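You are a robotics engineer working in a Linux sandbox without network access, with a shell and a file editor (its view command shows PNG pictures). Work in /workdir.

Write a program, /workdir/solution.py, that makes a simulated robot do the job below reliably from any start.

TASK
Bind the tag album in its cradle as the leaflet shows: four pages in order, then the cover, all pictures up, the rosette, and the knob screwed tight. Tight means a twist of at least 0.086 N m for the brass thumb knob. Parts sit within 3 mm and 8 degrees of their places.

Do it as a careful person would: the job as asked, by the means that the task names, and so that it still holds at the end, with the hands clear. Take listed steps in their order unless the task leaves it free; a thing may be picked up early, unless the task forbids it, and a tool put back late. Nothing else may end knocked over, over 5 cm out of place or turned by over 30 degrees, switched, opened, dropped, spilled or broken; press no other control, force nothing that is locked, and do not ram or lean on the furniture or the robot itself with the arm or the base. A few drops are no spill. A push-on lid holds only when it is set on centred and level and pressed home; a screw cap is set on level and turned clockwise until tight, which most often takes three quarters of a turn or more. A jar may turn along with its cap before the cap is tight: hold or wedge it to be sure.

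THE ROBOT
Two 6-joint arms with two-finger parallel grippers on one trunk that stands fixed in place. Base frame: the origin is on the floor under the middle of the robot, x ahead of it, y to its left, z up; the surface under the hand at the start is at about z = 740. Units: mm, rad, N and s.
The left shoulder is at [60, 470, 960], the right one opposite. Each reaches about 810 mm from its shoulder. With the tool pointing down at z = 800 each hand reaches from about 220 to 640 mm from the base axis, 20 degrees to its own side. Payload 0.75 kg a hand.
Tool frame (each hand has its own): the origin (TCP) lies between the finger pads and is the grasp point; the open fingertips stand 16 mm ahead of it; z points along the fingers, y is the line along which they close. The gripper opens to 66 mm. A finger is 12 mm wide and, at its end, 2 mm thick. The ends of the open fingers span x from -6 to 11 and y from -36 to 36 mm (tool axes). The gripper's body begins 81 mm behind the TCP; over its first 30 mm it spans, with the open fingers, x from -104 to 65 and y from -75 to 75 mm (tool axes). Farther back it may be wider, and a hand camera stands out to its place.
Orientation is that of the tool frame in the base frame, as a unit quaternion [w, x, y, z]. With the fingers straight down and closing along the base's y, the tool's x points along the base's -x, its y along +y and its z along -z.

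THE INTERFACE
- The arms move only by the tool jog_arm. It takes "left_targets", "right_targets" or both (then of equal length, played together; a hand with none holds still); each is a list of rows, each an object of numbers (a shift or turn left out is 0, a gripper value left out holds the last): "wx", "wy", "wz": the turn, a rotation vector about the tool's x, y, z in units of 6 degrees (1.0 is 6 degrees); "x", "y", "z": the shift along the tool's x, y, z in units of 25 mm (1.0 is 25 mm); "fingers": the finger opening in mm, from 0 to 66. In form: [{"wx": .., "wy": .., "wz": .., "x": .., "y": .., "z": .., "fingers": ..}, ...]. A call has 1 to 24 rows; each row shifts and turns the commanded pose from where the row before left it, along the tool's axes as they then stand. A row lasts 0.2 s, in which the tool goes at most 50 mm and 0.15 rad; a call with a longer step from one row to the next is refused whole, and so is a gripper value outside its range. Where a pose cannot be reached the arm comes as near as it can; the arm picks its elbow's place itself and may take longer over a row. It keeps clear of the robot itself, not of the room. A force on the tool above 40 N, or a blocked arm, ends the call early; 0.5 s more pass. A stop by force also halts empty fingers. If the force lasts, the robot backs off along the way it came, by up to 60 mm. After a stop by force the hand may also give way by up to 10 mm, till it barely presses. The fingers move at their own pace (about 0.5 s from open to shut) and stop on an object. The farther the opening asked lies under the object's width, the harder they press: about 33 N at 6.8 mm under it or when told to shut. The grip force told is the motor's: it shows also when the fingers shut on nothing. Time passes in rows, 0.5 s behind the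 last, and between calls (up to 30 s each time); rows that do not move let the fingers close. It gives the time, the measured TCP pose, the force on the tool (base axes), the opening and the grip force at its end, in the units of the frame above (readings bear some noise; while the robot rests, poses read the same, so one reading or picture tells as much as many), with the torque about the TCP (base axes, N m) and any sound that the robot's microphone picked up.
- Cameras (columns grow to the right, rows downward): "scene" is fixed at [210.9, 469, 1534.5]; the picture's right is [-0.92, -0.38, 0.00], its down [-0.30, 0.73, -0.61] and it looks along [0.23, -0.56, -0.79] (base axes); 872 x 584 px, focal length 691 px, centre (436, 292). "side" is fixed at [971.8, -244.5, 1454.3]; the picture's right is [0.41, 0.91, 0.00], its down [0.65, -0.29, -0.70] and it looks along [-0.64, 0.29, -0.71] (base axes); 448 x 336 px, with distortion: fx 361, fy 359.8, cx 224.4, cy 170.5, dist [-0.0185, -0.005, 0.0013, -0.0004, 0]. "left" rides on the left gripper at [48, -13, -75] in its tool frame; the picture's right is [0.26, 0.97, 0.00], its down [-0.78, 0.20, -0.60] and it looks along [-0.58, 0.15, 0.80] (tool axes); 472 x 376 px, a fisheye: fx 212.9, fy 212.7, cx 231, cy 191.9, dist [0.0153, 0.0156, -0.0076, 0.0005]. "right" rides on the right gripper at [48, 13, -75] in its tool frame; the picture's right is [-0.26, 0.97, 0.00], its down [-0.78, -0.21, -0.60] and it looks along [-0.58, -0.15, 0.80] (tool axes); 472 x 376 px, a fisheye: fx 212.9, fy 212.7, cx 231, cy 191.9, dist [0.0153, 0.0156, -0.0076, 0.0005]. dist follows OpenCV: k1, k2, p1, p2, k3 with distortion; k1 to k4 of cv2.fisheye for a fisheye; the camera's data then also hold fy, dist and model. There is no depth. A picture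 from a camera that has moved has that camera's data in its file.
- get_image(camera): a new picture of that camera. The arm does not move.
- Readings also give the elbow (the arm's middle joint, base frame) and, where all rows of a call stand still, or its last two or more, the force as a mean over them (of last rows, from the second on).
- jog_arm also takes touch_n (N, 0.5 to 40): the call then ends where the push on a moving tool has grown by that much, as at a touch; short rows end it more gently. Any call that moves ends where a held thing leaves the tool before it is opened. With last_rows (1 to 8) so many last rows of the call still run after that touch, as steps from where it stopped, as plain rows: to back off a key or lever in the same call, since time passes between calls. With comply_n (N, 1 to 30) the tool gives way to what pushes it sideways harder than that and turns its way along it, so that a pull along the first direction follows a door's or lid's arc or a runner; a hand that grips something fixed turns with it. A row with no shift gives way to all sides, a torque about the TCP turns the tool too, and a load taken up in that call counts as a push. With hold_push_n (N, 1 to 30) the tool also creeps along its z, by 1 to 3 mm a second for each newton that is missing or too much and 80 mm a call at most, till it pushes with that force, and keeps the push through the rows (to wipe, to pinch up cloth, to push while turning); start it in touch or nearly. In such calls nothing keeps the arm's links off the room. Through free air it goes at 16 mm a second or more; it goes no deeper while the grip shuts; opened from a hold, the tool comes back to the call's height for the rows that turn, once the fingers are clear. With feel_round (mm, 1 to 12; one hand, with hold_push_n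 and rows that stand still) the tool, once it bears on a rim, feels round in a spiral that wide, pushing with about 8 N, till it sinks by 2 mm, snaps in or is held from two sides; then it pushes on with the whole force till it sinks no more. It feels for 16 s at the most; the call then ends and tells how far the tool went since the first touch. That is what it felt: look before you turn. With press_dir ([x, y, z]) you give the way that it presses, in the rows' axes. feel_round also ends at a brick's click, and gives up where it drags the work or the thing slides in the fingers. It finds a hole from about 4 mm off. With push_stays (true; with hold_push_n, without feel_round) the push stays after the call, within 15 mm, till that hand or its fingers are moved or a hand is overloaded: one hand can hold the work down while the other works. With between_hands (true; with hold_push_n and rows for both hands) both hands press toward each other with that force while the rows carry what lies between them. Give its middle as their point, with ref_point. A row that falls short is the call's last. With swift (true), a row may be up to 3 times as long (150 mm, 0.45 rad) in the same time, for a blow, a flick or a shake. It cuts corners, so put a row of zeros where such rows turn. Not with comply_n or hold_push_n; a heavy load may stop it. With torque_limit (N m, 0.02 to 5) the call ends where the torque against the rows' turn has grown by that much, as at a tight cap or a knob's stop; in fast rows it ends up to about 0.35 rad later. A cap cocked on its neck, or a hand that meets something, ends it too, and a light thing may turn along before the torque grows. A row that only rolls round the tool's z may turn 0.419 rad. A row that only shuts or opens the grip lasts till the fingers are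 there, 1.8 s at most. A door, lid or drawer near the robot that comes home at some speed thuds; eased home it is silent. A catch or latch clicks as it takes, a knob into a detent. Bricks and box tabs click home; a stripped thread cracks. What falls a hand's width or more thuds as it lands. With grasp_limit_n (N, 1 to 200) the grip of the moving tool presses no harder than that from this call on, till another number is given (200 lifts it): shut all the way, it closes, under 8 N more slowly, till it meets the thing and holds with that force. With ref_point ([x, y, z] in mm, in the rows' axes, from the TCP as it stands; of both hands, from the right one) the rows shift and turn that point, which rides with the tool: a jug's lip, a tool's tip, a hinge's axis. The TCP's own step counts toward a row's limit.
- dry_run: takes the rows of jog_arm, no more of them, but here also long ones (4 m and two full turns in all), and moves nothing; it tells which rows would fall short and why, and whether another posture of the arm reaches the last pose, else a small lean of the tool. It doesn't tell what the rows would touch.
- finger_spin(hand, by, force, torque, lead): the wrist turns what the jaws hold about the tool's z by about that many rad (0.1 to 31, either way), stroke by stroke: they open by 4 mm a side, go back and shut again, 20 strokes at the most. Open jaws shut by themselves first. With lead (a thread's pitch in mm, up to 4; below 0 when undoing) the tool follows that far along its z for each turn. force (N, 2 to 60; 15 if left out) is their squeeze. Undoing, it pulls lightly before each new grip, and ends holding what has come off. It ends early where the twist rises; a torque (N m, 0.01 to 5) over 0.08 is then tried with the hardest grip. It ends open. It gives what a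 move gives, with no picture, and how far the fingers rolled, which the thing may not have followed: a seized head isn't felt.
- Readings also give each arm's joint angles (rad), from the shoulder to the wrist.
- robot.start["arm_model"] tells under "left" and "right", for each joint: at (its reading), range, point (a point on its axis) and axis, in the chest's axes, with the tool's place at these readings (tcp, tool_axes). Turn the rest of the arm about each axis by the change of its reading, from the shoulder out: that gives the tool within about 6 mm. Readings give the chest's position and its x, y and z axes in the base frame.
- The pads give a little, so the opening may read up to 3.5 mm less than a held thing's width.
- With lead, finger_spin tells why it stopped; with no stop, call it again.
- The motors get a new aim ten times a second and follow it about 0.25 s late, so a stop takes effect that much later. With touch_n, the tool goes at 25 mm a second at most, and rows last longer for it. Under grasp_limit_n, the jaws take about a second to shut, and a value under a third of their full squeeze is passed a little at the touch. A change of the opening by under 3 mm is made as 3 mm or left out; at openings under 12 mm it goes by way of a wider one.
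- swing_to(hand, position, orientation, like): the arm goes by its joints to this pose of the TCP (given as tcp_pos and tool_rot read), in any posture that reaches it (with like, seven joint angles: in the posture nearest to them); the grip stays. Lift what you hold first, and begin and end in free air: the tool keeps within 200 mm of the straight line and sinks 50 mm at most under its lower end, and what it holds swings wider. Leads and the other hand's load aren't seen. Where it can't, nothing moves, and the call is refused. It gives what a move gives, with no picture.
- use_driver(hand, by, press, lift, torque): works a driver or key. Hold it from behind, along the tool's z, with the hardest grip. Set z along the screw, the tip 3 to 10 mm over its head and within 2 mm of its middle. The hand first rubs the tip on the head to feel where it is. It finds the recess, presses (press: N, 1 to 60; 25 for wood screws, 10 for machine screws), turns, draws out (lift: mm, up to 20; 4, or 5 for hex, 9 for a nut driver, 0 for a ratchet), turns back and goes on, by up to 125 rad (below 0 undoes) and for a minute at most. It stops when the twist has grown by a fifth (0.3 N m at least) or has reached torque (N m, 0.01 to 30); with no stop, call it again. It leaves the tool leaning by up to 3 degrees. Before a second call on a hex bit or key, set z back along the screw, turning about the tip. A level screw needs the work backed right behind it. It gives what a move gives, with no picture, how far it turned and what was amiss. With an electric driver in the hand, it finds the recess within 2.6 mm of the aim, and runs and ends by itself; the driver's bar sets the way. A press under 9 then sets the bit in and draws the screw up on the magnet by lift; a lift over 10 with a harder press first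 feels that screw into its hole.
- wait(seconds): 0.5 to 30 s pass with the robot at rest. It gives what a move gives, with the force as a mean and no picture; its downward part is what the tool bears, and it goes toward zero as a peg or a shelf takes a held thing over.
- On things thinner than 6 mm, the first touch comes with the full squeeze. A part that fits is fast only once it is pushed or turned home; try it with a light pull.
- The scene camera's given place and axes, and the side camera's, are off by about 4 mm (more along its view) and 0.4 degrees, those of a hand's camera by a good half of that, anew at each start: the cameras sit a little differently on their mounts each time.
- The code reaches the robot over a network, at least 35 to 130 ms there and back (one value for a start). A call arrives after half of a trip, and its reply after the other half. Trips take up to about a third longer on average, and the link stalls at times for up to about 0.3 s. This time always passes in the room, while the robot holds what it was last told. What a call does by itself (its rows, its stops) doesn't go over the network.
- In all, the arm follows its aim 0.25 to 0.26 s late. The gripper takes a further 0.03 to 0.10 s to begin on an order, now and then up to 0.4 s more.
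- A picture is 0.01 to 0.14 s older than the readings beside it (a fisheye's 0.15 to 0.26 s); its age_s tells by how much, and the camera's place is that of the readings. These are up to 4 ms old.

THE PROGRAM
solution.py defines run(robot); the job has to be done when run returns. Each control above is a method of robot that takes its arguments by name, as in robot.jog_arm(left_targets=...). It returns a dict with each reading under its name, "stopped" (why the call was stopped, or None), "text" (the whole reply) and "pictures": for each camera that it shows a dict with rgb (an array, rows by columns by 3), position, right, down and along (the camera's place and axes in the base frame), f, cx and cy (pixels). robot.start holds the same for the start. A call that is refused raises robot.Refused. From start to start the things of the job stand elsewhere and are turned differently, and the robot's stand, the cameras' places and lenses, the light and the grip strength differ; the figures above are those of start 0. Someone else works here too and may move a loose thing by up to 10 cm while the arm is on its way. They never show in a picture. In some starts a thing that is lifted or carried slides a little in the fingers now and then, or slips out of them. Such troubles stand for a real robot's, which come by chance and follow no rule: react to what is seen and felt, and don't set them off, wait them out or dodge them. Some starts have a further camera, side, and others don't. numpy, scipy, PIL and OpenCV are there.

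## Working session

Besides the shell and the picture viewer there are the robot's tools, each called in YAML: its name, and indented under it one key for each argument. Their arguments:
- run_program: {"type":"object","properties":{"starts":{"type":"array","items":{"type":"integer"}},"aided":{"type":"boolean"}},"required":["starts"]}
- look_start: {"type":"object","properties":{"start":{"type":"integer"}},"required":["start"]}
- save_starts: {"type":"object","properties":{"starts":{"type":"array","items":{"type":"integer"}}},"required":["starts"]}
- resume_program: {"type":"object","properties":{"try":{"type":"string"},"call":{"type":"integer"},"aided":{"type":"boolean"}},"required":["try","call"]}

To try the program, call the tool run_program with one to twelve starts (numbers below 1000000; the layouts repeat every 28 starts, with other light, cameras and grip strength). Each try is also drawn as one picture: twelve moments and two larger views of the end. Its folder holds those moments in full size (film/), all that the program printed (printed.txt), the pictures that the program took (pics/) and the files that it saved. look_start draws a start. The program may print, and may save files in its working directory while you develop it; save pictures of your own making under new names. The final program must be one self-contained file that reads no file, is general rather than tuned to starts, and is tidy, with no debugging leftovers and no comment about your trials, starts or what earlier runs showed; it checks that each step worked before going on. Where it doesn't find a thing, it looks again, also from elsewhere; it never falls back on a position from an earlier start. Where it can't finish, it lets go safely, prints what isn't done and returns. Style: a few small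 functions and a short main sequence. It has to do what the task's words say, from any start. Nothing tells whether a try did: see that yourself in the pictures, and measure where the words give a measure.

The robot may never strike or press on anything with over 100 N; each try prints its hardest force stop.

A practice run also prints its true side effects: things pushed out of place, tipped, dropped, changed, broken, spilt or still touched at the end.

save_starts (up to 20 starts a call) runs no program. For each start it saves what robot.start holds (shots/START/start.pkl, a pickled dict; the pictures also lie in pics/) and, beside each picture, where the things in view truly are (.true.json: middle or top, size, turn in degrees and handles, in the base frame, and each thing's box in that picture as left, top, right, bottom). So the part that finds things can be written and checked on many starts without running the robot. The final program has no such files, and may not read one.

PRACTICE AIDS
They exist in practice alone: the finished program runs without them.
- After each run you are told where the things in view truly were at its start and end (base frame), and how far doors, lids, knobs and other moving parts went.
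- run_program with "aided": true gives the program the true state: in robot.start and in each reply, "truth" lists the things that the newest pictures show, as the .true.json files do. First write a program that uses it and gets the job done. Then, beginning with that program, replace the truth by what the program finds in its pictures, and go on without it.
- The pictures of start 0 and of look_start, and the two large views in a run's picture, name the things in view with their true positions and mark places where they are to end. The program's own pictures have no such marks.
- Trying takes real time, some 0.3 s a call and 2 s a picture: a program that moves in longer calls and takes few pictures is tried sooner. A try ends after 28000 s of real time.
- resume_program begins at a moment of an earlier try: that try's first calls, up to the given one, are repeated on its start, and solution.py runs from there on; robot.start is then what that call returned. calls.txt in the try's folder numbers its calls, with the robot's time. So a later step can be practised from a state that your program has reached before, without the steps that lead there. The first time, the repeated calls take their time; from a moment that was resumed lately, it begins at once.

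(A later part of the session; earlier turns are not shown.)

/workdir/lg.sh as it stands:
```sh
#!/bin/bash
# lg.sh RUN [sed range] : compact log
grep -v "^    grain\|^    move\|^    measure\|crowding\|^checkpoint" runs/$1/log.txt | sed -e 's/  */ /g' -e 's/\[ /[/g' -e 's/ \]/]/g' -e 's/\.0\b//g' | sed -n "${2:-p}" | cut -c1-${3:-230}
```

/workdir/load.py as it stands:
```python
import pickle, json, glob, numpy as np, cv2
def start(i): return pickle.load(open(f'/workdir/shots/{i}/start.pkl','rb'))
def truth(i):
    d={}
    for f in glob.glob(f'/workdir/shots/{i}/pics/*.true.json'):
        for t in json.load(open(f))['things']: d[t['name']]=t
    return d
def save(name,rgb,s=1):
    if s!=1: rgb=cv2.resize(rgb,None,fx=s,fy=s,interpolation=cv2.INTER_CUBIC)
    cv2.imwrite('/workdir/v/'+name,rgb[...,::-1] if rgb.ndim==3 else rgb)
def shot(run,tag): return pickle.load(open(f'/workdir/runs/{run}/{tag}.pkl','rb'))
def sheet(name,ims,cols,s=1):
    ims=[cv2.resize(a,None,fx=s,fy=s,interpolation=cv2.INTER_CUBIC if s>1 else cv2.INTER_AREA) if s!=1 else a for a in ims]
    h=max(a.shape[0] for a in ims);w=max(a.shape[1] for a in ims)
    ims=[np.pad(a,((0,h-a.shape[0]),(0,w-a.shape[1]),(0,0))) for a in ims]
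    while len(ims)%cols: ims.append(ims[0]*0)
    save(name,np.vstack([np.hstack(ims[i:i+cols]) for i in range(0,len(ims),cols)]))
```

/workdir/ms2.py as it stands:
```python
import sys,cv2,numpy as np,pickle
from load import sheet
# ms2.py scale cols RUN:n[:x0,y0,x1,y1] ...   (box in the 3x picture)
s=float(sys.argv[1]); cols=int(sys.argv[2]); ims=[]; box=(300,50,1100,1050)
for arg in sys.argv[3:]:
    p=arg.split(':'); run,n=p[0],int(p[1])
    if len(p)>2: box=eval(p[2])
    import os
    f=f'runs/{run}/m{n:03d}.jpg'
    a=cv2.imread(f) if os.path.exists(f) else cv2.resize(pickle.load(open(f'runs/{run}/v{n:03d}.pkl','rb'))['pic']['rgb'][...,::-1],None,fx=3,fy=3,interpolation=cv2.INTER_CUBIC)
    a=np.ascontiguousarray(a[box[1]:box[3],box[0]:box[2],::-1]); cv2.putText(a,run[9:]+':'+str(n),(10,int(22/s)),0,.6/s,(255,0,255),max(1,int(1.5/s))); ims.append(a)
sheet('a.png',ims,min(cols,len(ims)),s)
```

run_program:
  starts: [1,3,5,6,8,9,10,12,13,16,17,19]
  aided: true

```text
start 1: the program ran to its end; ended at 1047 s after 733 calls; force stops 0; side effects: none; picture: runs/023_start1/film.png
truly, at the start (base frame, mm): pink tag page middle [389.0, -305.0, 759.0], turned -90.0 degrees; green tag page middle [564.0, 75.0, 759.0], turned -90.0 degrees; blue tag page middle [524.0, -305.0, 759.0], turned -90.0 degrees; yellow tag page middle [364.0, 75.0, 759.0], turned -90.0 degrees; album front cover middle [464.0, 75.0, 759.0], turned -90.0 degrees; rosette washer middle [394.0, -175.0, 759.0], turned -90.0 degrees; brass thumb knob middle [367.0, -71.0, 753.0], turned -21.0 degrees; album back cover middle [494.0, -115.0, 774.0], turned -90.0 degrees; album project board middle [464.0, -115.0, 762.0], turned -90.0 degrees
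truly, at the end (base frame, mm): pink tag page middle [491.0, -109.0, 764.0], turned -91.0 degrees; green tag page middle [491.0, -109.0, 767.0], turned -91.0 degrees; blue tag page middle [491.0, -110.0, 769.0], turned -91.0 degrees; yellow tag page middle [491.0, -110.0, 772.0], turned -91.0 degrees; album front cover middle [491.0, -109.0, 774.0], turned -91.0 degrees; rosette washer middle [491.0, -65.0, 777.0], turned -46.0 degrees; brass thumb knob middle [492.0, -66.0, 783.0], turned -37.0 degrees; album back cover middle [491.0, -110.0, 774.0], turned -91.0 degrees; album project board middle [461.0, -110.0, 762.0], turned -90.0 degrees
Trouble: the knob does not withstand the twist
Trouble: the knob does not withstand the twist

start 3: the program ran to its end; ended at 1089 s after 760 calls; force stops 0; side effects: none; picture: runs/023_start3/film.png
truly, at the start (base frame, mm): pink tag page middle [389.0, -205.0, 759.0], turned -90.0 degrees; green tag page middle [564.0, 175.0, 759.0], turned -90.0 degrees; blue tag page middle [524.0, -205.0, 759.0], turned -90.0 degrees; yellow tag page middle [364.0, 175.0, 759.0], turned -90.0 degrees; album front cover middle [464.0, 175.0, 759.0], turned -90.0 degrees; rosette washer middle [394.0, -75.0, 759.0], turned -90.0 degrees; brass thumb knob middle [422.0, 58.0, 753.0], turned -127.0 degrees; album back cover middle [494.0, -15.0, 774.0], turned -90.0 degrees; album project board middle [464.0, -15.0, 762.0], turned -90.0 degrees; album leaflet middle [780.0, -108.0, 873.0], turned -99.0 degrees
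truly, at the end (base frame, mm): pink tag page middle [495.0, -14.0, 764.0], turned -91.0 degrees; green tag page middle [495.0, -14.0, 767.0], turned -91.0 degrees; blue tag page middle [494.0, -14.0, 769.0], turned -91.0 degrees; yellow tag page middle [494.0, -14.0, 772.0], turned -91.0 degrees; album front cover middle [494.0, -14.0, 774.0], turned -91.0 degrees; rosette washer middle [495.0, 30.0, 777.0], turned -91.0 degrees; brass thumb knob middle [495.0, 30.0, 783.0], turned -142.0 degrees
Trouble: the knob does not withstand the twist
Trouble: the knob does not withstand the twist
Trouble: the knob does not withstand the twist

start 5: the program ran to its end; ended at 905 s after 652 calls; force stops 0; side effects: none; picture: runs/023_start5/film.png
truly, at the start (base frame, mm): pink tag page middle [439.0, -305.0, 759.0], turned -90.0 degrees; green tag page middle [614.0, 75.0, 759.0], turned -90.0 degrees; blue tag page middle [574.0, -305.0, 759.0], turned -90.0 degrees; yellow tag page middle [414.0, 75.0, 759.0], turned -90.0 degrees; album front cover middle [514.0, 75.0, 759.0], turned -90.0 degrees; rosette washer middle [444.0, -175.0, 759.0], turned -90.0 degrees; brass thumb knob middle [454.0, -126.0, 753.0], turned 38.0 degrees; album project board middle [514.0, -115.0, 762.0], turned -90.0 degrees; album back cover middle [544.0, -115.0, 774.0], turned -90.0 degrees
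truly, at the end (base frame, mm): pink tag page middle [541.0, -108.0, 764.0], turned -90.0 degrees; green tag page middle [541.0, -108.0, 767.0], turned -89.0 degrees; blue tag page middle [541.0, -108.0, 769.0], turned -89.0 degrees; yellow tag page middle [541.0, -108.0, 772.0], turned -89.0 degrees; album front cover middle [541.0, -108.0, 774.0], turned -89.0 degrees; rosette washer middle [540.0, -64.0, 777.0], turned -90.0 degrees; brass thumb knob middle [541.0, -64.0, 783.0], turned 11.0 degrees; album project board middle [511.0, -109.0, 762.0], turned -90.0 degrees; album back cover middle [541.0, -108.0, 774.0], turned -90.0 degrees

start 6: the program ran to its end; ended at 1054 s after 729 calls; force stops 0; side effects: none; picture: runs/023_start6/film.png
truly, at the start (base frame, mm): pink tag page middle [389.0, -305.0, 759.0], turned -90.0 degrees; green tag page middle [564.0, 75.0, 759.0], turned -90.0 degrees; blue tag page middle [524.0, -305.0, 759.0], turned -90.0 degrees; yellow tag page middle [364.0, 75.0, 759.0], turned -90.0 degrees; album front cover middle [464.0, 75.0, 759.0], turned -90.0 degrees; rosette washer middle [394.0, -175.0, 759.0], turned -90.0 degrees; brass thumb knob middle [424.0, -34.0, 753.0], turned -20.0 degrees; album project board middle [464.0, -115.0, 762.0], turned -90.0 degrees; album back cover middle [494.0, -115.0, 774.0], turned -90.0 degrees
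truly, at the end (base frame, mm): pink tag page middle [491.0, -109.0, 764.0], turned -91.0 degrees; green tag page middle [491.0, -109.0, 767.0], turned -91.0 degrees; blue tag page middle [490.0, -109.0, 769.0], turned -91.0 degrees; yellow tag page middle [490.0, -108.0, 772.0], turned -91.0 degrees; album front cover middle [490.0, -108.0, 774.0], turned -91.0 degrees; rosette washer middle [491.0, -65.0, 777.0], turned -93.0 degrees; brass thumb knob middle [491.0, -65.0, 783.0], turned -48.0 degrees; album back cover middle [491.0, -109.0, 774.0], turned -91.0 degrees; album project board middle [461.0, -109.0, 762.0], turned -90.0 degrees
Trouble: the knob does not withstand the twist
Trouble: the knob does not withstand the twist

start 8: the program ran to its end; ended at 960 s after 701 calls; force stops 0; side effects: none; picture: runs/023_start8/film.png
truly, at the start (base frame, mm): pink tag page middle [389.0, -255.0, 759.0], turned -90.0 degrees; green tag page middle [564.0, 125.0, 759.0], turned -90.0 degrees; blue tag page middle [524.0, -255.0, 759.0], turned -90.0 degrees; yellow tag page middle [364.0, 125.0, 759.0], turned -90.0 degrees; album front cover middle [464.0, 125.0, 759.0], turned -90.0 degrees; rosette washer middle [394.0, -125.0, 759.0], turned -90.0 degrees; brass thumb knob middle [491.0, 21.0, 753.0], turned -40.0 degrees; album back cover middle [494.0, -65.0, 774.0], turned -90.0 degrees; album project board middle [464.0, -65.0, 762.0], turned -90.0 degrees
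truly, at the end (base frame, mm): pink tag page middle [490.0, -60.0, 764.0], turned -91.0 degrees; green tag page middle [490.0, -60.0, 767.0], turned -90.0 degrees; blue tag page middle [490.0, -60.0, 769.0], turned -90.0 degrees; yellow tag page middle [490.0, -60.0, 772.0], turned -91.0 degrees; album front cover middle [490.0, -60.0, 774.0], turned -91.0 degrees; rosette washer middle [491.0, -16.0, 777.0], turned -91.0 degrees; brass thumb knob middle [491.0, -16.0, 783.0], turned -63.0 degrees; album back cover middle [490.0, -60.0, 774.0], turned -91.0 degrees; album project board middle [460.0, -61.0, 762.0], turned -90.0 degrees
Trouble: the board does not slide

start 9: the program ran to its end; ended at 760 s after 546 calls; force stops 0; side effects: none; picture: runs/023_start9/film.png
truly, at the start (base frame, mm): pink tag page middle [389.0, -255.0, 759.0], turned -90.0 degrees; green tag page middle [564.0, 125.0, 759.0], turned -90.0 degrees; blue tag page middle [524.0, -255.0, 759.0], turned -90.0 degrees; yellow tag page middle [364.0, 125.0, 759.0], turned -90.0 degrees; album front cover middle [464.0, 125.0, 759.0], turned -90.0 degrees; rosette washer middle [394.0, -125.0, 759.0], turned -90.0 degrees; brass thumb knob middle [419.0, 26.0, 753.0], turned -175.0 degrees; album project board middle [464.0, -65.0, 762.0], turned -90.0 degrees; album back cover middle [494.0, -65.0, 774.0], turned -90.0 degrees; album leaflet middle [770.0, -91.0, 873.0], turned -81.0 degrees
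truly, at the end (base frame, mm): pink tag page middle [495.0, -64.0, 764.0], turned -91.0 degrees; green tag page middle [496.0, -63.0, 767.0], turned -91.0 degrees; blue tag page middle [496.0, -63.0, 769.0], turned -91.0 degrees; yellow tag page middle [496.0, -64.0, 772.0], turned -90.0 degrees; album front cover middle [495.0, -63.0, 774.0], turned -91.0 degrees; rosette washer middle [496.0, -19.0, 777.0], turned -89.0 degrees; brass thumb knob middle [421.0, 29.0, 753.0], turned -175.0 degrees; album back cover middle [496.0, -64.0, 774.0], turned -90.0 degrees; album project board middle [466.0, -64.0, 762.0], turned -90.0 degrees
Trouble: stopped in row 2 (left hand): the held thing left the tool; the commanded pose is now the measured one
Trouble: the green page is not on the post
Trouble: the rosette is not on the post
Trouble: the rosette is not where it was expected
Trouble: that is not the rosette
Trouble: that is not the rosette
Trouble: that is not the rosette
Trouble: the rosette is not where it was expected
Trouble: that is not the rosette
Trouble: that is not the rosette
Trouble: the mat's grain is not in view
Trouble: the front cover is not where it was expected
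Trouble: the front cover is not where it was expected
Trouble: the front cover is not where it was expected
Not done: put on the rosette
Not done: put on the knob
Not done: screw the knob tight

start 10: the program ran to its end; ended at 725 s after 521 calls; force stops 0; side effects: none; picture: runs/023_start10/film.png
truly, at the start (base frame, mm): pink tag page middle [339.0, -155.0, 759.0], turned -90.0 degrees; green tag page middle [514.0, 225.0, 759.0], turned -90.0 degrees; blue tag page middle [474.0, -155.0, 759.0], turned -90.0 degrees; yellow tag page middle [314.0, 225.0, 759.0], turned -90.0 degrees; album front cover middle [414.0, 225.0, 759.0], turned -90.0 degrees; rosette washer middle [344.0, -25.0, 759.0], turned -90.0 degrees; brass thumb knob middle [331.0, 20.0, 753.0], turned 150.0 degrees; album back cover middle [444.0, 35.0, 774.0], turned -90.0 degrees; album project board middle [414.0, 35.0, 762.0], turned -90.0 degrees
truly, at the end (base frame, mm): pink tag page middle [445.0, 34.0, 764.0], turned -91.0 degrees; green tag page middle [445.0, 34.0, 767.0], turned -91.0 degrees; blue tag page middle [445.0, 34.0, 769.0], turned -91.0 degrees; yellow tag page middle [445.0, 34.0, 772.0], turned -91.0 degrees; album front cover middle [445.0, 34.0, 774.0], turned -91.0 degrees; rosette washer middle [446.0, 78.0, 777.0], turned -94.0 degrees; brass thumb knob middle [445.0, 78.0, 783.0], turned -167.0 degrees; album back cover middle [445.0, 34.0, 774.0], turned -91.0 degrees; album project board middle [414.0, 35.0, 762.0], turned -90.0 degrees

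start 12: the program ran to its end; ended at 868 s after 635 calls; force stops 0; side effects: none; picture: runs/023_start12/film.png
truly, at the start (base frame, mm): pink tag page middle [389.0, -205.0, 759.0], turned -90.0 degrees; green tag page middle [564.0, 175.0, 759.0], turned -90.0 degrees; blue tag page middle [524.0, -205.0, 759.0], turned -90.0 degrees; yellow tag page middle [364.0, 175.0, 759.0], turned -90.0 degrees; album front cover middle [464.0, 175.0, 759.0], turned -90.0 degrees; rosette washer middle [394.0, -75.0, 759.0], turned -90.0 degrees; brass thumb knob middle [389.0, -31.0, 753.0], turned 31.0 degrees; album back cover middle [494.0, -15.0, 774.0], turned -90.0 degrees; album project board middle [464.0, -15.0, 762.0], turned -90.0 degrees; album leaflet middle [788.0, 41.0, 873.0], turned -98.0 degrees
truly, at the end (base frame, mm): pink tag page middle [490.0, -9.0, 764.0], turned -90.0 degrees; green tag page middle [489.0, -9.0, 767.0], turned -90.0 degrees; blue tag page middle [489.0, -9.0, 769.0], turned -90.0 degrees; yellow tag page middle [489.0, -9.0, 772.0], turned -90.0 degrees; album front cover middle [489.0, -9.0, 774.0], turned -90.0 degrees; rosette washer middle [489.0, 35.0, 777.0], turned -91.0 degrees; brass thumb knob middle [490.0, 35.0, 783.0], turned 7.0 degrees
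Trouble: the board does not slide

start 13: the program ran to its end; ended at 668 s after 454 calls; force stops 0; side effects: none; picture: runs/023_start13/film.png
truly, at the start (base frame, mm): pink tag page middle [339.0, -205.0, 759.0], turned -90.0 degrees; green tag page middle [514.0, 175.0, 759.0], turned -90.0 degrees; blue tag page middle [474.0, -205.0, 759.0], turned -90.0 degrees; yellow tag page middle [314.0, 175.0, 759.0], turned -90.0 degrees; album front cover middle [414.0, 175.0, 759.0], turned -90.0 degrees; rosette washer middle [344.0, -75.0, 759.0], turned -90.0 degrees; brass thumb knob middle [425.0, 79.0, 753.0], turned 99.0 degrees; album back cover middle [444.0, -15.0, 774.0], turned -90.0 degrees; album project board middle [414.0, -15.0, 762.0], turned -90.0 degrees
truly, at the end (base frame, mm): pink tag page middle [442.0, -9.0, 764.0], turned -91.0 degrees; green tag page middle [507.0, 181.0, 759.0], turned -96.0 degrees; blue tag page middle [470.0, -200.0, 759.0], turned -90.0 degrees; yellow tag page middle [314.0, 182.0, 759.0], turned -90.0 degrees; album front cover middle [414.0, 181.0, 759.0], turned -90.0 degrees; rosette washer middle [342.0, -69.0, 759.0], turned -90.0 degrees; brass thumb knob middle [424.0, 85.0, 753.0], turned 98.0 degrees; album project board middle [412.0, -10.0, 762.0], turned -90.0 degrees; album back cover middle [442.0, -9.0, 774.0], turned -90.0 degrees
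Trouble: the fingers missed the green page
Trouble: the fingers missed the green page
Trouble: the green page is not where it was expected
Trouble: that is not the green page
Trouble: the green page is not where it was expected
Trouble: the green page is not where it was expected
Trouble: the green page is not where it was expected
Trouble: no hand reaches the green page
Trouble: the green page is not where it was expected
Trouble: no hand reaches the green page
Trouble: that is not the green page
Trouble: that is not the green page
Trouble: the fingers do not hold the cradle's pin
Not done: put on the green page
Not done: put on the blue page
Not done: put on the yellow page
Not done: put on the front cover
Not done: put on the rosette
Not done: put on the knob
Not done: screw the knob tight

start 16: the program ran to its end; ended at 895 s after 650 calls; force stops 0; side effects: none; picture: runs/023_start16/film.png
truly, at the start (base frame, mm): pink tag page middle [439.0, -205.0, 759.0], turned -90.0 degrees; green tag page middle [614.0, 175.0, 759.0], turned -90.0 degrees; blue tag page middle [574.0, -205.0, 759.0], turned -90.0 degrees; yellow tag page middle [414.0, 175.0, 759.0], turned -90.0 degrees; album front cover middle [514.0, 175.0, 759.0], turned -90.0 degrees; rosette washer middle [444.0, -75.0, 759.0], turned -90.0 degrees; brass thumb knob middle [451.0, 71.0, 753.0], turned 111.0 degrees; album project board middle [514.0, -15.0, 762.0], turned -90.0 degrees; album back cover middle [544.0, -15.0, 774.0], turned -90.0 degrees
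truly, at the end (base frame, mm): pink tag page middle [541.0, -9.0, 764.0], turned -90.0 degrees; green tag page middle [541.0, -9.0, 767.0], turned -90.0 degrees; blue tag page middle [541.0, -9.0, 769.0], turned -90.0 degrees; yellow tag page middle [541.0, -9.0, 772.0], turned -90.0 degrees; album front cover middle [541.0, -9.0, 774.0], turned -90.0 degrees; rosette washer middle [541.0, 35.0, 777.0], turned -92.0 degrees; brass thumb knob middle [541.0, 35.0, 783.0], turned 85.0 degrees

start 17: the program ran to its end; ended at 690 s after 571 calls; force stops 26, the hardest at 57 N; side effects: none; picture: runs/023_start17/film.png
truly, at the start (base frame, mm): pink tag page middle [339.0, -155.0, 759.0], turned -90.0 degrees; green tag page middle [514.0, 225.0, 759.0], turned -90.0 degrees; blue tag page middle [474.0, -155.0, 759.0], turned -90.0 degrees; yellow tag page middle [314.0, 225.0, 759.0], turned -90.0 degrees; album front cover middle [414.0, 225.0, 759.0], turned -90.0 degrees; rosette washer middle [344.0, -25.0, 759.0], turned -90.0 degrees; brass thumb knob middle [387.0, 54.0, 753.0], turned 45.0 degrees; album back cover middle [444.0, 35.0, 774.0], turned -90.0 degrees; album project board middle [414.0, 35.0, 762.0], turned -90.0 degrees; album leaflet middle [737.0, -47.0, 873.0], turned -107.0 degrees
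truly, at the end (base frame, mm): pink tag page middle [426.0, 10.0, 764.0], turned -90.0 degrees; green tag page middle [426.0, 10.0, 767.0], turned -90.0 degrees; blue tag page middle [426.0, 10.0, 769.0], turned -90.0 degrees; yellow tag page middle [426.0, 10.0, 772.0], turned -90.0 degrees; album front cover middle [425.0, 10.0, 774.0], turned -90.0 degrees; rosette washer middle [426.0, 54.0, 777.0], turned -90.0 degrees; brass thumb knob middle [369.0, 30.0, 753.0], turned 44.0 degrees; album project board middle [396.0, 10.0, 762.0], turned -91.0 degrees; album back cover middle [426.0, 10.0, 774.0], turned -90.0 degrees
); the commanded pose is now the measured one
Trouble: stopped in row 3 (left hand): the force on the tool passed its limit at 53 N (the readings are from after the stop); the commanded pose is now the measured one
Trouble: stopped in row 3 (left hand): the force on the tool passed its limit at 43 N (the readings are from after the stop); the commanded pose is now the measured one
Trouble: stopped in row 2 (left hand): the force on the tool passed its limit at 45 N (the readings are from after the stop); the commanded pose is now the measured one
Trouble: stopped in row 3 (left hand): the force on the tool passed its limit at 55 N (the readings are from after the stop); the commanded pose is now the measured one
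Trouble: stopped in row 3 (left hand): the force on the tool passed its limit at 46 N (the readings are from after the stop); the commanded pose is now the measured one
Trouble: stopped in row 2 (left hand): the force on the tool passed its limit at 42 N (the readings are from after the stop); the commanded pose is now the measured one
Trouble: stopped in row 3 (left hand): the force on the tool passed its limit at 44 N (the readings are from after the stop); the commanded pose is now the measured one
Trouble: stopped in row 3 (left hand): the force on the tool passed its limit at 47 N (the readings are from after the stop); the commanded pose is now the measured one
Trouble: stopped in row 2 (left hand): the force on the tool passed its limit at 47 N (the readings are from after the stop); the commanded pose is now the measured one
Trouble: stopped in row 3 (left hand): the force on the tool passed its limit at 54 N (the readings are from after the stop); the commanded pose is now the measured one
Trouble: stopped in row 3 (left hand): the force on the tool passed its limit at 47 N (the readings are from after the stop); the commanded pose is now the measured one
Trouble: stopped in row 3 (left hand): the force on the tool passed its limit at 49 N (the readings are from after the stop); the commanded pose is now the measured one
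Trouble: stopped in row 3 (left hand): the force on the tool passed its limit at 46 N (the readings are from after the stop); the commanded pose is now the measured one
Trouble: stopped in row 3 (left hand): the force on the tool passed its limit at 57 N (the readings are from after the stop); the commanded pose is now the measured one
Not done: put on the knob
Not done: screw the knob tight
Not done: slide the board back

start 19: the program ran to its end; ended at 1116 s after 777 calls; force stops 0; side effects: none; picture: runs/023_start19/film.png
truly, at the start (base frame, mm): pink tag page middle [439.0, -255.0, 759.0], turned -90.0 degrees; green tag page middle [614.0, 125.0, 759.0], turned -90.0 degrees; blue tag page middle [574.0, -255.0, 759.0], turned -90.0 degrees; yellow tag page middle [414.0, 125.0, 759.0], turned -90.0 degrees; album front cover middle [514.0, 125.0, 759.0], turned -90.0 degrees; rosette washer middle [444.0, -125.0, 759.0], turned -90.0 degrees; brass thumb knob middle [535.0, 26.0, 753.0], turned 74.0 degrees; album project board middle [514.0, -65.0, 762.0], turned -90.0 degrees; album back cover middle [544.0, -65.0, 774.0], turned -90.0 degrees
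truly, at the end (base frame, mm): pink tag page middle [540.0, -60.0, 764.0], turned -90.0 degrees; green tag page middle [540.0, -60.0, 767.0], turned -90.0 degrees; blue tag page middle [540.0, -60.0, 769.0], turned -90.0 degrees; yellow tag page middle [540.0, -60.0, 772.0], turned -90.0 degrees; album front cover middle [540.0, -60.0, 774.0], turned -90.0 degrees; rosette washer middle [540.0, -15.0, 777.0], turned -88.0 degrees; brass thumb knob middle [540.0, -15.0, 783.0], turned 69.0 degrees
Trouble: the knob does not withstand the twist
Trouble: the knob does not withstand the twist
```

```bash
cd /workdir; ./lg.sh 023_start17 '/===== knob/,$p' 200 | head -40; grep -n -B8 -m1 "force on the tool" runs/023_start17/log.txt | cut -c1-200
```

```text
===== knob 480.10
 find knob scene 0.38 [76. 158. 12. 0. 0. 0.]
 find knob side 0.24 [15. 238. 12. 0. 0. 0.]
 find knob left 0.34 [-105. -159. 12. 0. 0. 0.]
 find knob right 0.41 [-118. -230. 12. 0. 0. 0.]
 find knob left 0.86 [-52. 18. 12. 0. 0. 0.]
 recognise knob [2.4 8.4]
 recognise knob [1.1 4.9]
 crossing [-56.6 19.2 11.1]
 sink [-1.6 13.3 33.6] [-9.3 -38.1 83.7] lag 60.32
 grip 0.00 17.80 [-7.4 -29.4 80.] depth -2.39
TROUBLE the fingers missed the knob
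 find knob side 0.24 [67. 264. 12. 0. 0. 0.]
 find knob left 0.37 [-97. -210. 12. 0. 0. 0.]
 find knob right 0.47 [-63. 6. 12. 0. 0. 0.]
 find knob left 0.40 [-90. -53. 12. 0. 0. 0.]
 find knob right 0.39 [13. -234. 12. 0. 0. 0.]
 find knob scene 0.40 [-135. 160. 12. 0. 0. 0.]
TROUBLE the mat's grain is not in view
 find front cover left 0.15 [-38. -160. 27.8 0. 0. -18.]
 find front cover right 0.61 [-10. -10. 27.8 0. 0. 0.]
TROUBLE the front cover is not where it was expected
 find front cover right 0.56 [0. 2. 27.8 0. 0. -3.]
 find front cover left 0.11 [-120. -160. 27.8 0. 0. 18.]
 find front cover right 0.67 [-2. 2. 27.8 0. 0. 0.]
TROUBLE the front cover is not where it was expected
 find front cover scene 0.61 [12. 6. 27.8 0. 0. 0.]
TROUBLE the front cover is not where it was expected
!! STOP stopped in row 13 (left hand): the force on the tool passed its limit at 46 N (the readings are from after the stop); th
TROUBLE stopped in row 13 (left hand): the force on the tool passed its limit at 46 N (the readings are from after the stop); the commanded pose is now the measured one
 find front cover left 0.13 [-26. 132. 27.8 0. 0. 0.]
!! STOP stopped in row 13 (left hand): the force on the tool passed its limit at 40 N (the readings are from after the stop); th
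TROUBLE stopped in row 13 (left hand): the force on the tool passed its limit at 40 N (the readings are from after the stop); the commanded pose is now the measured one
!! STOP stopped in row 5 (left hand): the force on the tool passed its limit at 49 N (the readings are from after the stop); the
TROUBLE stopped in row 5 (left hand): the force on the tool passed its limit at 49 N (the readings are from after the stop); the commanded pose is now the measured one
 find front cover scene 0.80 [0. 0. 27.8 0. 0. 0.]
TROUBLE the front cover is not where it was expected
 find front cover side 0.69 [-2. -18. 27.8 0. 0. 0.]
TROUBLE the front cover is not where it was expected
!! STOP stopped in row 9 (left hand): the arm was blocked (forearm on something outside); the commanded pose is now the measured
380-    move [ 14.5  31.8 226.9] miss [   84.5   -93.9  -338.5 -2522.5  -904.2  -630.6] way -1.00 droop [-2463.5  1524.6] fr [30.   2.5]
381-    measure front cover v76 first 0.01 best 0.10 [ 1.9  4.6 -0.7  0.8 17.6 -3.7]
382-TROUBLE the front cover is not where it was expected
383-    move [ 149.1 -416.8 -113.9] miss [ -685.   -976.1   380.4 -2877.    680.1 -1420.6] way -1.00 droop [-2951.5  1714.8] fr [30.   7.5]
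384-  find front cover scene 0.61 [12.   6.  27.8  0.   0.   0. ]
385-    move [-38.3  32.3 192.7] miss [ -199.8   181.3 -1096.7   141.3 -4022.6   115.2] way -1.00 droop [-2860.8  1166.4] fr [10.   2.5]
386-    measure front cover v77 first 0.01 best 0.12 [-1.5 24.4 -4.6  0.8 -0.  -0.4]
387-TROUBLE the front cover is not where it was expected
388:!! STOP stopped in row 13 (left hand): the force on the tool passed its limit at 46 N (the readings are from after the stop); th
```

```bash
cd /workdir && sed -n '/===== green/,$p' runs/023_start13/log.txt | grep -v "move\|grain" | head -50 | sed -e 's/  */ /g' | cut -c1-200
```

```text
===== green page 124.10
checkpoint green page call 99
 find green page scene 0.61 [-200. 186. 12. 0. 0. 180.]
 measure green page v18 first 0.62 best 0.66 [ 2. 44.1 -34.6 -1.7 -0.9 -6.2]
 recognise green page [3.3 4.2 0.9 3.7 1.6]
 crowding [((20, 0), np.float64(1.07)), ((5, 0), np.float64(1.22)), ((35, 0), np.float64(1.22))]
 measure green page v19 first 0.62 best 0.65 [-0.3 5.2 4.6 0.9 0.2 -0.2]
 sink [ 1.3 -5.9 31.5] [ 1.3 -5.9 31.5] [ 1.3 -5.9 31.4] [ 1.3 -5.9 31.4] [ 1.3 -5.8 31.4] [ 1.3 -5.8 31.4] | [ 1.3 -5.8 31.3] [ 1.2 -5.8 31.3] [ 1.2 -5.8 31.3] [ 1.2 -5.8 31.3] lag 10.48
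 grip 0.00 6.30 [ 0.8 -5.9 31.2] depth 4.95
TROUBLE the fingers missed the green page
 find green page side 0.60 [ 68. 196. 12. 0. 0. 168.]
 find green page left 0.59 [ 64. 198. 12. 0. 0. 174.]
 find green page right 0.56 [ 90. 150. 12. -0. -0. -96.]
 find green page left 0.49 [-192. 64. 12. 0. 0. 6.]
 find green page right 0.44 [-198. -90. 12. 0. 0. 174.]
 find green page scene 0.61 [-200. -124. 12. 0. 0. 180.]
 measure green page v24 first 0.56 best 0.60 [ 3.6 -26.3 -36.7 2.2 -0.6 5.5]
 recognise green page [3.5 5. 0.9 3.7 1.4]
 crowding [((20, 0), np.float64(1.06)), ((5, 0), np.float64(1.21)), ((35, 0), np.float64(1.21))]
 measure green page v25 first 0.55 best 0.57 [ 1.9 35.2 -34.8 -0.3 5. 5.6]
 recognise green page [3.8 4.5 0.9 4.3 1.7]
 crowding [((20, 0), np.float64(1.06)), ((5, 0), np.float64(1.21)), ((35, 0), np.float64(1.21))]
 measure green page v26 first 0.52 best 0.58 [ -2.3 19.3 16.2 -0. -21.5 0.4]
 sink [ 0.8 18.2 60.6] [ 0.7 18.1 60.5] [ 0.7 18. 60.5] [ 0.6 18. 60.5] [ 0.6 18. 60.5] [ 0.6 18.1 60.4] [ 0.5 17.9 60.4] [ 0.5 17.9 60.4] [ 0.5 17.9 60.6] [ 0.5 17.8 60.6] lag 39.58
 grip 0.70 0.10 [-3. 17.9 61.1] depth 4.62
TROUBLE the fingers missed the green page
 find green page left 0.45 [-192. -66. 12. 0. 0. 6.]
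 find green page right 0.63 [ 64. 182. 12. 0. 0. 0.]
 measure green page v29 first 0.60 best 0.69 [ -2.3 -16.9 -13. 16.8 -0.6 0.4]
 recognise green page [ 0.3 5.6 -0.2 2.1 0.3]
 crowding [((20, 0), np.float64(1.05)), ((5, 0), np.float64(1.2)), ((35, 0), np.float64(1.2))]
 measure green page v30 first 0.29 best 0.51 [ -9.9 14.6 -14. -10.1 -6.3 -3. ]
 sink | [-14.6 8.2 17.9] [-9.7 4.5 15.2] [-8.2 3.1 13.8] [-7. 2. 13.9] [-5. -0.2 14.4] lag 10.44
 grip 52.20 16.20 [-5.5 0.1 15.3] depth 4.54
 measure green page v31 first 0.35 best 0.55 [ 7.5 16.3 -5.3 3.8 -3.4 -1.5]
 measure green page v32 first 0.46 best 0.49 [ 0. -6.9 -10.7 -2.7 -0.8 0.1]
TROUBLE the green page is not where it was expected
 sink [-11.7 -1.3 7.5] | [-10.3 -0.5 0.9] lag 0
 measure green page v33 first 0.89 best 0.90 [-0.2 1.1 -3.4 -0.6 -1.1 -0.6]
 recognise green page [ 7.8 0.4 0.3 -0.5 2.1]
TROUBLE that is not the green page
 find green page scene 0.70 [ 74. 178. 12. 0. 0. -6.]
 measure green page v34 first 0.00 best 0.00 [0. 0. 0. 0. 0. 0.]
TROUBLE the green page is not where it was expected
 find green page side 0.57 [ 66. 178. 12. 0. 0. 174.]
 find green page left 0.42 [ 126. -178. 12. -0. -0. -180.]
 find green page right 0.45 [190. 102. 12. 0. 0. 162.]
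 find green page left 0.62 [ 66. 186. 12. 0. 0. 174.]
 measure green page v38 first 0.31 best 0.35 [-10.4 1. -4.7 -5.2 3.3 -0. ]
TROUBLE the green page is not where it was expected
```

```bash
cd /workdir && sed -n '/===== rosette/,$p' runs/023_start9/log.txt | grep -v "move\|grain" | head -42 | sed -e 's/  */ /g' | cut -c1-200
```

```text
===== rosette 423.40
checkpoint rosette call 335
 find rosette scene 0.82 [-99. -58. 12. 0. 0. 0.]
 measure rosette v56 first 0.97 best 0.97 [-0.2 -0.1 0. 0. 0.1 -0.2]
 recognise rosette [8.7 1.8]
 measure rosette v57 first 0.78 best 0.93 [ 1. 0.1 0. 0.1 -0. -0.6]
 recognise rosette [7.9 1.5]
 crossing [-99.1 -60.2 12.1]
 crowding [((20, 45), 0.35), ((20, -45), 0.35), ((20, 90), 0.4), ((20, -90), 0.4), ((5, 45), 0.5)]
 measure rosette v58 first 0.96 best 0.96 [-0. -0.1 0. 0.1 -0. 1.5]
 sink | [ 0.1 -1.3 14.6] [-0.1 0.4 9.7] [ 0.3 -0.1 5.2] [0.3 0.1 4.1] [0.2 0.3 0.2] lag 2.01
 grip 24.60 14.80 [ 1. -1.4 -0. ] depth -4.93
 measure rosette v59 first 0.90 best 0.90 [ 1.1 -1.4 0. 0. -0. -0.4]
 measure rosette v60 first 1.00 best 1.00 [-0.1 0.2 0. 0.1 -0. -0.1]
 mouth [-5.4 1.1 68.1] [-0.4 0.1 -0.4]
 sink | [ 0.9 -0.9 8.2] [ 1.2 -0.1 6.4] [ 1.4 -0.2 6.2] [0.3 0.2 2.9] [ 0.9 -0.3 2.7] [ 0.2 -0.6 0.3] lag 4.61
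 measure rosette v61 first 0.96 best 0.96 [ 0.1 -0.1 0. 0. -0. -0.1]
 mouth [ 0.2 -0.3 45.7] [ 0.1 0.4 -0.1]
 centred 0 [ 0.1 -0. 4.3]
 sink [-0.4 0.1 8.4] [-0.6 0.1 7. ] [-1.3 0.6 3.6] [ 1.2 -0.3 1. ] lag 0
 measure rosette v62 first 0.92 best 0.92 [-0.1 0.1 0. 0.1 -0. 0.3]
 mouth [ 1.1 -0.2 35.8] [0.1 0.4 0.5]
 measure rosette v63 first 0.35 best 0.37 [-2.7 2. 0. 0. 0. 3.9]
 recognise rosette [3.3 1.2]
 measure rosette v64 first 0.96 best 0.96 [-0. -0.1 0. 0. -0. -3.4]
 recognise rosette [6.2 0.4]
 crossing [ 0.8 45.5 52.1]
 on post [ 0.8 1.5 22.3 0. -0. 0.5]
 T ('e washer', [436.0, 64.0, 777.0], -91.0, 0)
TROUBLE the rosette is not on the post
 find rosette side 0.83 [-102. -51. 12. 0. 0. 0.]
 measure rosette v65 first 0.26 best 0.32 [ 0.1 3.5 -0. -0. -0. 8.8]
TROUBLE the rosette is not where it was expected
 find rosette left 0.51 [ 4. 51. 12. 0. 0. 0.]
 find rosette right 0.73 [-85. 98. 12. 0. 0. 0.]
 measure rosette v68 first 0.28 best 0.43 [-2.9 -2.2 0. 0. 0. 17.7]
 recognise rosette [3.7 8.4]
TROUBLE that is not the rosette
 find rosette right 0.77 [-85. 98. 12. 0. 0. 0.]
 measure rosette v70 first 0.38 best 0.38 [-1.9 1.7 -0. -0. -0. 2.3]
 recognise rosette [2.6 8.9]
TROUBLE that is not the rosette
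```

```bash
cd /workdir && sed -n '/===== knob/,$p' runs/023_start17/log.txt | head -32 | sed -e 's/  */ /g' | cut -c1-220; python3 ms2.py 0.42 4 023_start13:18:200,0,1200,1100 023_start13:29 023_start13:30 023_start13:38 023_start9:63 023_start9:64 023_start9:65 023_start13:31
```

```text
===== knob 480.10
checkpoint knob call 427
 move [-2.1 1.9 -0.5] miss [ 10.9 15.4 -17.4 -7.9 12.2 10.6] way -1.00 droop [-9.7 3.5] fr [15.2 3.1]
 find knob scene 0.38 [ 76. 158. 12. 0. 0. 0.]
 find knob side 0.24 [ 15. 238. 12. 0. 0. 0.]
 move [ 0.3 -0.2 -0.6] miss [-1.5 -3.8 6.3 7.7 -5.5 -7.1] way 1.00 droop [-11.6 6.7] fr [14.3 2.5]
 find knob left 0.34 [-105. -159. 12. 0. 0. 0.]
 move [-1.3 -0.9 2.5] miss [-2.7 11. -2.2 -1.8 -0.4 4. ] way -1.00 droop [-6.1 5.6] fr [11.5 2.5]
 move [ 0.7 -0.7 -1.4] miss [-0.6 0. -3.9 6.2 6.6 -4.6] way 1.00 droop [-0.7 -5.3] fr [12.4 4.1]
 find knob right 0.41 [-118. -230. 12. 0. 0. 0.]
 move [-0.6 2.4 0.8] miss [-2.6 5.7 -3.8 -9.3 5.4 3.7] way -1.00 droop [ 2.1 -7.2] fr [11. 3.1]
 move [-2.5 1.5 -2.2] miss [ 0.8 4.4 -14.5 -5.7 6.2 7.4] way 1.00 droop [-3.9 -1.7] fr [12.6 6.1]
 find knob left 0.86 [-52. 18. 12. 0. 0. 0.]
 move [-1.2 -2.9 -0.6] miss [ -7.3 -6.4 11. 9.4 -4.5 -13. ] way 1.00 droop [-7.1 3.8] fr [11. 3.4]
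 grain v62 tiles 260 miss 0.03 [-0.1 0.1 -0.2 0.1 0. 0. ]
 measure knob v62 first 1.00 best 1.00 [ 0. 0.2 -0. -0. -0. 0. ]
 recognise knob [2.4 8.4]
 move [ 1.8 -1.7 -2.2] miss [ -0.1 -12.5 16. 5.4 -6.2 -6.6] way 1.00 droop [-13.4 11.8] fr [10. 7.4]
 grain v63 tiles 211 miss 0.05 [ 0.1 0.8 -0.1 0.1 -0. 0.1]
 measure knob v63 first 1.00 best 1.00 [ 0.9 1.1 -0. -0. 0. 0. ]
 recognise knob [1.1 4.9]
 crossing [-56.6 19.2 11.1]
 crowding [((20, 60), np.float64(0.39)), ((20, 90), 0.4), ((20, -90), 0.4), ((20, -60), np.float64(0.49)), ((5, 60), np.float64(0.54))]
 move [-1.3 27. -7.1] miss [ 164.2 180. -504. 2008.3 -960.6 -1801.1] way 1.00 droop [ 76.7 -240.2] fr [30. 2.5]
 move [ 1. 25. 14.1] miss [ 164.1 216.5 -502.8 1773.9 -904.3 -1569.3] way 1.00 droop [ 184.9 -491.6] fr [30. 7.5]
 grain v64 tiles 46 miss 0.10 [ 1.5 5.7 -1.1 0.9 -0.4 0.5]
 measure knob v64 first 1.00 best 1.00 [-0. -0. -0. 0.1 -0. 0. ]
 sink [-1.6 13.3 33.6] [ -9.3 -38.1 83.7] lag 60.32
 grip 0.00 17.80 [ -7.4 -29.4 80. ] depth -2.39
TROUBLE the fingers missed the knob
 move [ 94. -325.1 -127.7] miss [ -660.7 -651.4 17.2 -2873.8 1055.4 638.8] way -1.00 droop [-140.8 -482.9] fr [30. 3.2]
 find knob side 0.24 [ 67. 264. 12. 0. 0. 0.]
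```

View /workdir/v/a.png

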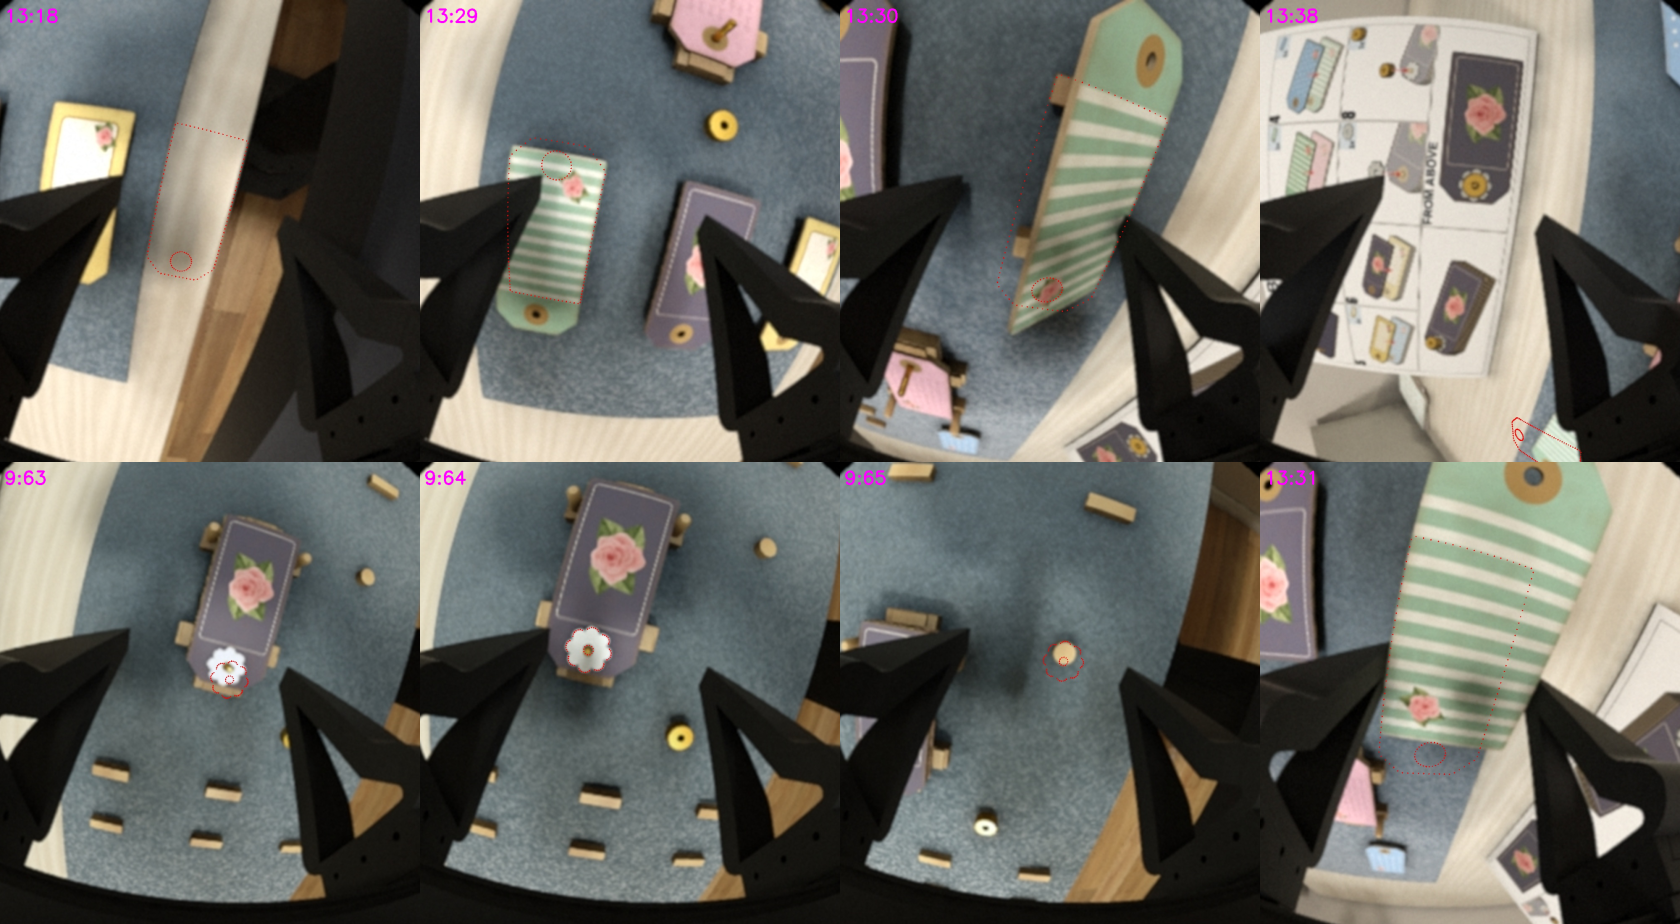

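```bash
cd /workdir && for r in 1 3 6 19 5 8 10 12 16; do echo -n "$r: "; grep -h -A1 "  stroke" runs/023_start$r/log.txt | grep -v "^--" | paste - - | sed -e 's/\.0\b//g' | python3 -c "
import sys,re
L=list(sys.stdin); f=False
print('grip',L[0].split('  T (')[0].split()[-1],end=' ')
for i,l in enumerate(L):
    a=l.split()[:6]; t=re.findall(r\"\('([^']*)', \[([^\]]*)\], ([-0-9]+), ([-0-9]+)\)\",l)
    if a[3]=='True' and not f: f=True; print('n',i,end=' ')
    if f: print(a[2][1:]+a[3][0]+a[5].lstrip('0')+'>'+[y for n,c,y,_ in t if 'kno' in n][0],end=' ')
print()
"; done; for r in 8 12 13; do grep "slid \[\|TROUBLE the board\|pin" runs/023_start$r/log.txt | sed -e 's/  */ /g' | cut -c1-80 | head -34 | tail -22; echo; done
```

```text
1: grip 29.40 n 12 .04T2.18>-28 .17F.30>-29 .17F.30>-29 .17F.30>-29 .11F.30>-30 .04T.33>-32 .17F.30>-33 .17F.30>-34 .17F.30>-34 .11F.30>-35 .04T.02>-34 .17F.30>-35 .17F.30>-37 .17F.30>-38 .11T-0.01>-38 
3: grip 29.70 n 12 .04T2.07>-133 .17F.30>-137 .17F.30>-138 .17F.30>-138 .11F.30>-139 .04T.02>-134 .17F.30>-137 .17F.30>-138 .17F.30>-139 .11F.30>-139 .04T.01>-135 .17F.30>-137 .17F.30>-138 .17F.30>-139 .11F.30>-139 .04T.30>-140 .17F.30>-141 .17F.30>-142 .17F.30>-143 .11T.01>-143 
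6: grip 27.40 n 12 .04T1.58>-12 .17F.30>-28 .17F.30>-29 .17F.30>-29 .11F.30>-30 .04T.24>-28 .17F.30>-30 .17F.30>-31 .17F.30>-31 .11F.30>-32 .04T.40>-37 .17F.30>-42 .17F.30>-48 .17T.05>-49 .11T.08>-50 
19: grip 20.80 n 12 .04T2.18>77 .17F.30>76 .17F.30>75 .17F.30>74 .11F.30>74 .04T.02>78 .17F.30>76 .17F.30>75 .17F.30>74 .11F.30>74 .04T.36>71 .17F.30>70 .17F.30>68 .17F.30>65 .11T.01>65 
5: grip 32.50 n 12 .04T2.11>22 .17F.30>9 .17F.30>8 .17F.30>8 .11T.24>8 
8: grip 33.50 n 12 .04T1.70>-26 .17F.30>-43 .17T.09>-48 .17F.30>-64 .11T.23>-64 
10: grip 29.00 n 12 .04T1.04>-146 .17F.30>-161 .17T.21>-165 .17T.24>-167 .11T.20>-167 
12: grip 32.50 n 12 .04T2.23>19 .17F.30>6 .17F.30>5 .17F.30>5 .11T.01>5 
16: grip 32.90 n 12 .04T1.74>123 .17F.30>110 .17F.30>97 .17F.30>80 .11T.17>80 
 slid [-53.2 70.3 0. ] hand [-0.3 1.3 0.1] [0.2, -13.7, 6.0] 7.70
 slid [-53.4 70.5 0. ] hand [-0.3 1.3 0. ] [7.6, -6.4, 6.9] 7.70
 slid [-53.4 70.8 0. ] hand [-0.3 1.4 0. ] [1.8, -13.1, 6.3] 7.60
 slid [-53.6 70.7 0. ] hand [-0.3 1.4 0. ] [5.5, -8.1, 4.7] 7.70
 slid [-54.2 71.1 0. ] hand [-0.3 1.4 -0. ] [3.9, -7.9, 5.7] 7.70
 slid [-54.2 71.1 0. ] hand [-0.3 1.3 -0. ] [14.5, -0.8, 6.1] 7.70
 slid [-54.3 71.2 0. ] hand [-0.3 1.4 -0. ] [2.5, -10.9, 7.8] 7.70
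TROUBLE the board does not slide
 find pink page side 0.69 [-108. -190. 12. 0. 0. 0.]
 measure pink page v23 first 1.00 best 1.00 [ 0.4 -0.9 1.2 -0.2 0.7 0.1]
 recognise pink page [8.5 0.8 0.6 0.8 2. ]
 measure pink page v24 first 1.00 best 1.00 [ 0.2 -0. -0.2 0.2 -0.2 -0. ]
 measure pink page v25 first 1.00 best 1.00 [ 0.2 -0.3 -0. 0.4 0.8 0. ]
 measure pink page v26 first 0.96 best 0.96 [-0.2 -0.3 -0.5 0.2 -0.2 -0. ]
 measure pink page v27 first 0.97 best 0.97 [-0. -0. 0. 0.1 -0. -0. ]
 measure pink page v28 first 0.96 best 0.96 [ 0. 0. 0. -0.1 0.2 0. ]
 measure pink page v29 first 0.90 best 0.90 [ 0.3 0.8 -0.6 0.3 0.1 -0.1]
 recognise pink page [ 8. 0.3 0.2 -0.4 2.2]
 slid [-41. 50.8 0. ] hand [ 0.2 -0.8 0.6] [3.4, 13.3, -6.2] 7.60
 slid [-26.7 30.7 0. ] hand [ 0.2 -0.9 0.7] [-12.6, 0.3, 7.3] 7.60
 slid [-13.4 15.9 0. ] hand [ 0.3 -1.1 0.6] [-16.2, -0.2, 7.1] 7.60
 slid [-4. 5. 0.] hand [ 0.4 -1.1 0.6] [-13.4, 1.9, 5.4] 7.60

 measure pink page v14 first 1.00 best 1.00 [ 0.1 -0.4 0.1 0.1 0.1 -0. ]
 measure pink page v15 first 1.00 best 1.00 [ 0.5 -0.2 -0.2 0.3 0.7 0. ]
 measure pink page v16 first 0.97 best 0.97 [-0.4 -0.1 -2.9 0.7 -0.1 0.1]
 measure pink page v17 first 0.96 best 0.96 [ 0. -0. 0. 0. 0.2 -0. ]
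 measure pink page v18 first 0.96 best 0.96 [-0. -0. 0. -0. 0. 0.]
 measure pink page v19 first 0.92 best 0.92 [ 0.1 1.4 -0.5 -0. 0.3 0.1]
 recognise pink page [7.9 1.2 1. 0.3 2.3]
 slid [-49.8 30.8 0. ] hand [0.1 0.5 0.9] [-16.6, -5.8, 8.0] 7.60
 slid [-27.4 20.3 0. ] hand [0.1 0.5 0.9] [-18.7, -4.4, 5.4] 7.60
 slid [-8.3 9.3 0. ] hand [0.1 0.4 0.9] [-20.3, -5.9, 8.2] 7.60
 slid [-8.2 9.2 0. ] hand [0.1 0.4 0.8] [0.0, 13.8, 8.2] 7.60
 slid [-8.1 9. 0. ] hand [0.1 0.4 0.8] [-0.5, 12.8, 7.7] 7.60
 slid [-7.7 8.6 0. ] hand [0.1 0.3 0.8] [-9.3, 7.9, 6.9] 7.60
 slid [-7. 7.5 0. ] hand [0.2 0.3 0.8] [-10.0, 5.1, 6.7] 7.60
 slid [-6.8 7.2 0. ] hand [0.2 0.3 0.8] [-11.8, 4.7, 7.3] 7.60
 slid [-6.6 7.1 0. ] hand [0.2 0.3 0.8] [-13.8, 3.0, 8.2] 7.60
 slid [-6.6 6.9 0. ] hand [0.2 0.3 0.8] [-8.5, 5.1, 8.3] 7.60
 slid [-6.3 6.9 0. ] hand [0.2 0.3 0.8] [-5.5, 6.1, 10.4] 7.60
 slid [-6.3 6.8 0. ] hand [0.2 0.3 0.8] [-7.2, 6.8, 8.1] 7.60
 slid [-6.3 6.7 0. ] hand [0.2 0.3 0.8] [-6.5, 7.2, 8.2] 7.60
 slid [-6.3 6.7 0. ] hand [0.2 0.3 0.8] [-6.2, 7.7, 7.7] 7.60
TROUBLE the board does not slide

 slid [ 3.2 31.1 0. ] hand [-0.2 0.9 -0.8] [-8.7, -16.1, 8.1] 7.80
 slid [ 0.6 37.2 0. ] hand [-0.3 1.5 -1.3] [-5.1, -15.1, 5.5] 7.80
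 find pink page scene 0.80 [ -98. -202. 12. 0. 0. 0.]
 measure pink page v11 first 1.00 best 1.00 [-0.2 0.8 1. 0. -0.1 -0.2]
 recognise pink page [8.6 0.7 0.5 0.7 2. ]
 measure pink page v12 first 1.00 best 1.00 [ 0.3 -0.8 -0.1 -0. -0. -0.1]
 measure pink page v13 first 1.00 best 1.00 [ 0.5 -0.2 0.1 -0. -0.4 -0. ]
 measure pink page v14 first 0.96 best 0.96 [-0.3 -0.4 -0.4 0.1 -0.1 0. ]
 measure pink page v15 first 0.98 best 0.98 [-0. -0. -0. 0. 0.1 -0. ]
 measure pink page v16 first 0.99 best 0.99 [-0. -0. 0.1 1.2 -0. -0. ]
 measure pink page v17 first 0.90 best 0.90 [-0.2 0.9 -0.3 -0.1 1. -0.2]
 recognise pink page [ 7.8 0.4 0.3 -0.3 2.1]
TROUBLE the fingers do not hold the cradle's pin
 slid [-8.4 2. 0. ] hand [-0.2 -0.1 0.8] [8.7, 14.2, -9.5] 7.80
```

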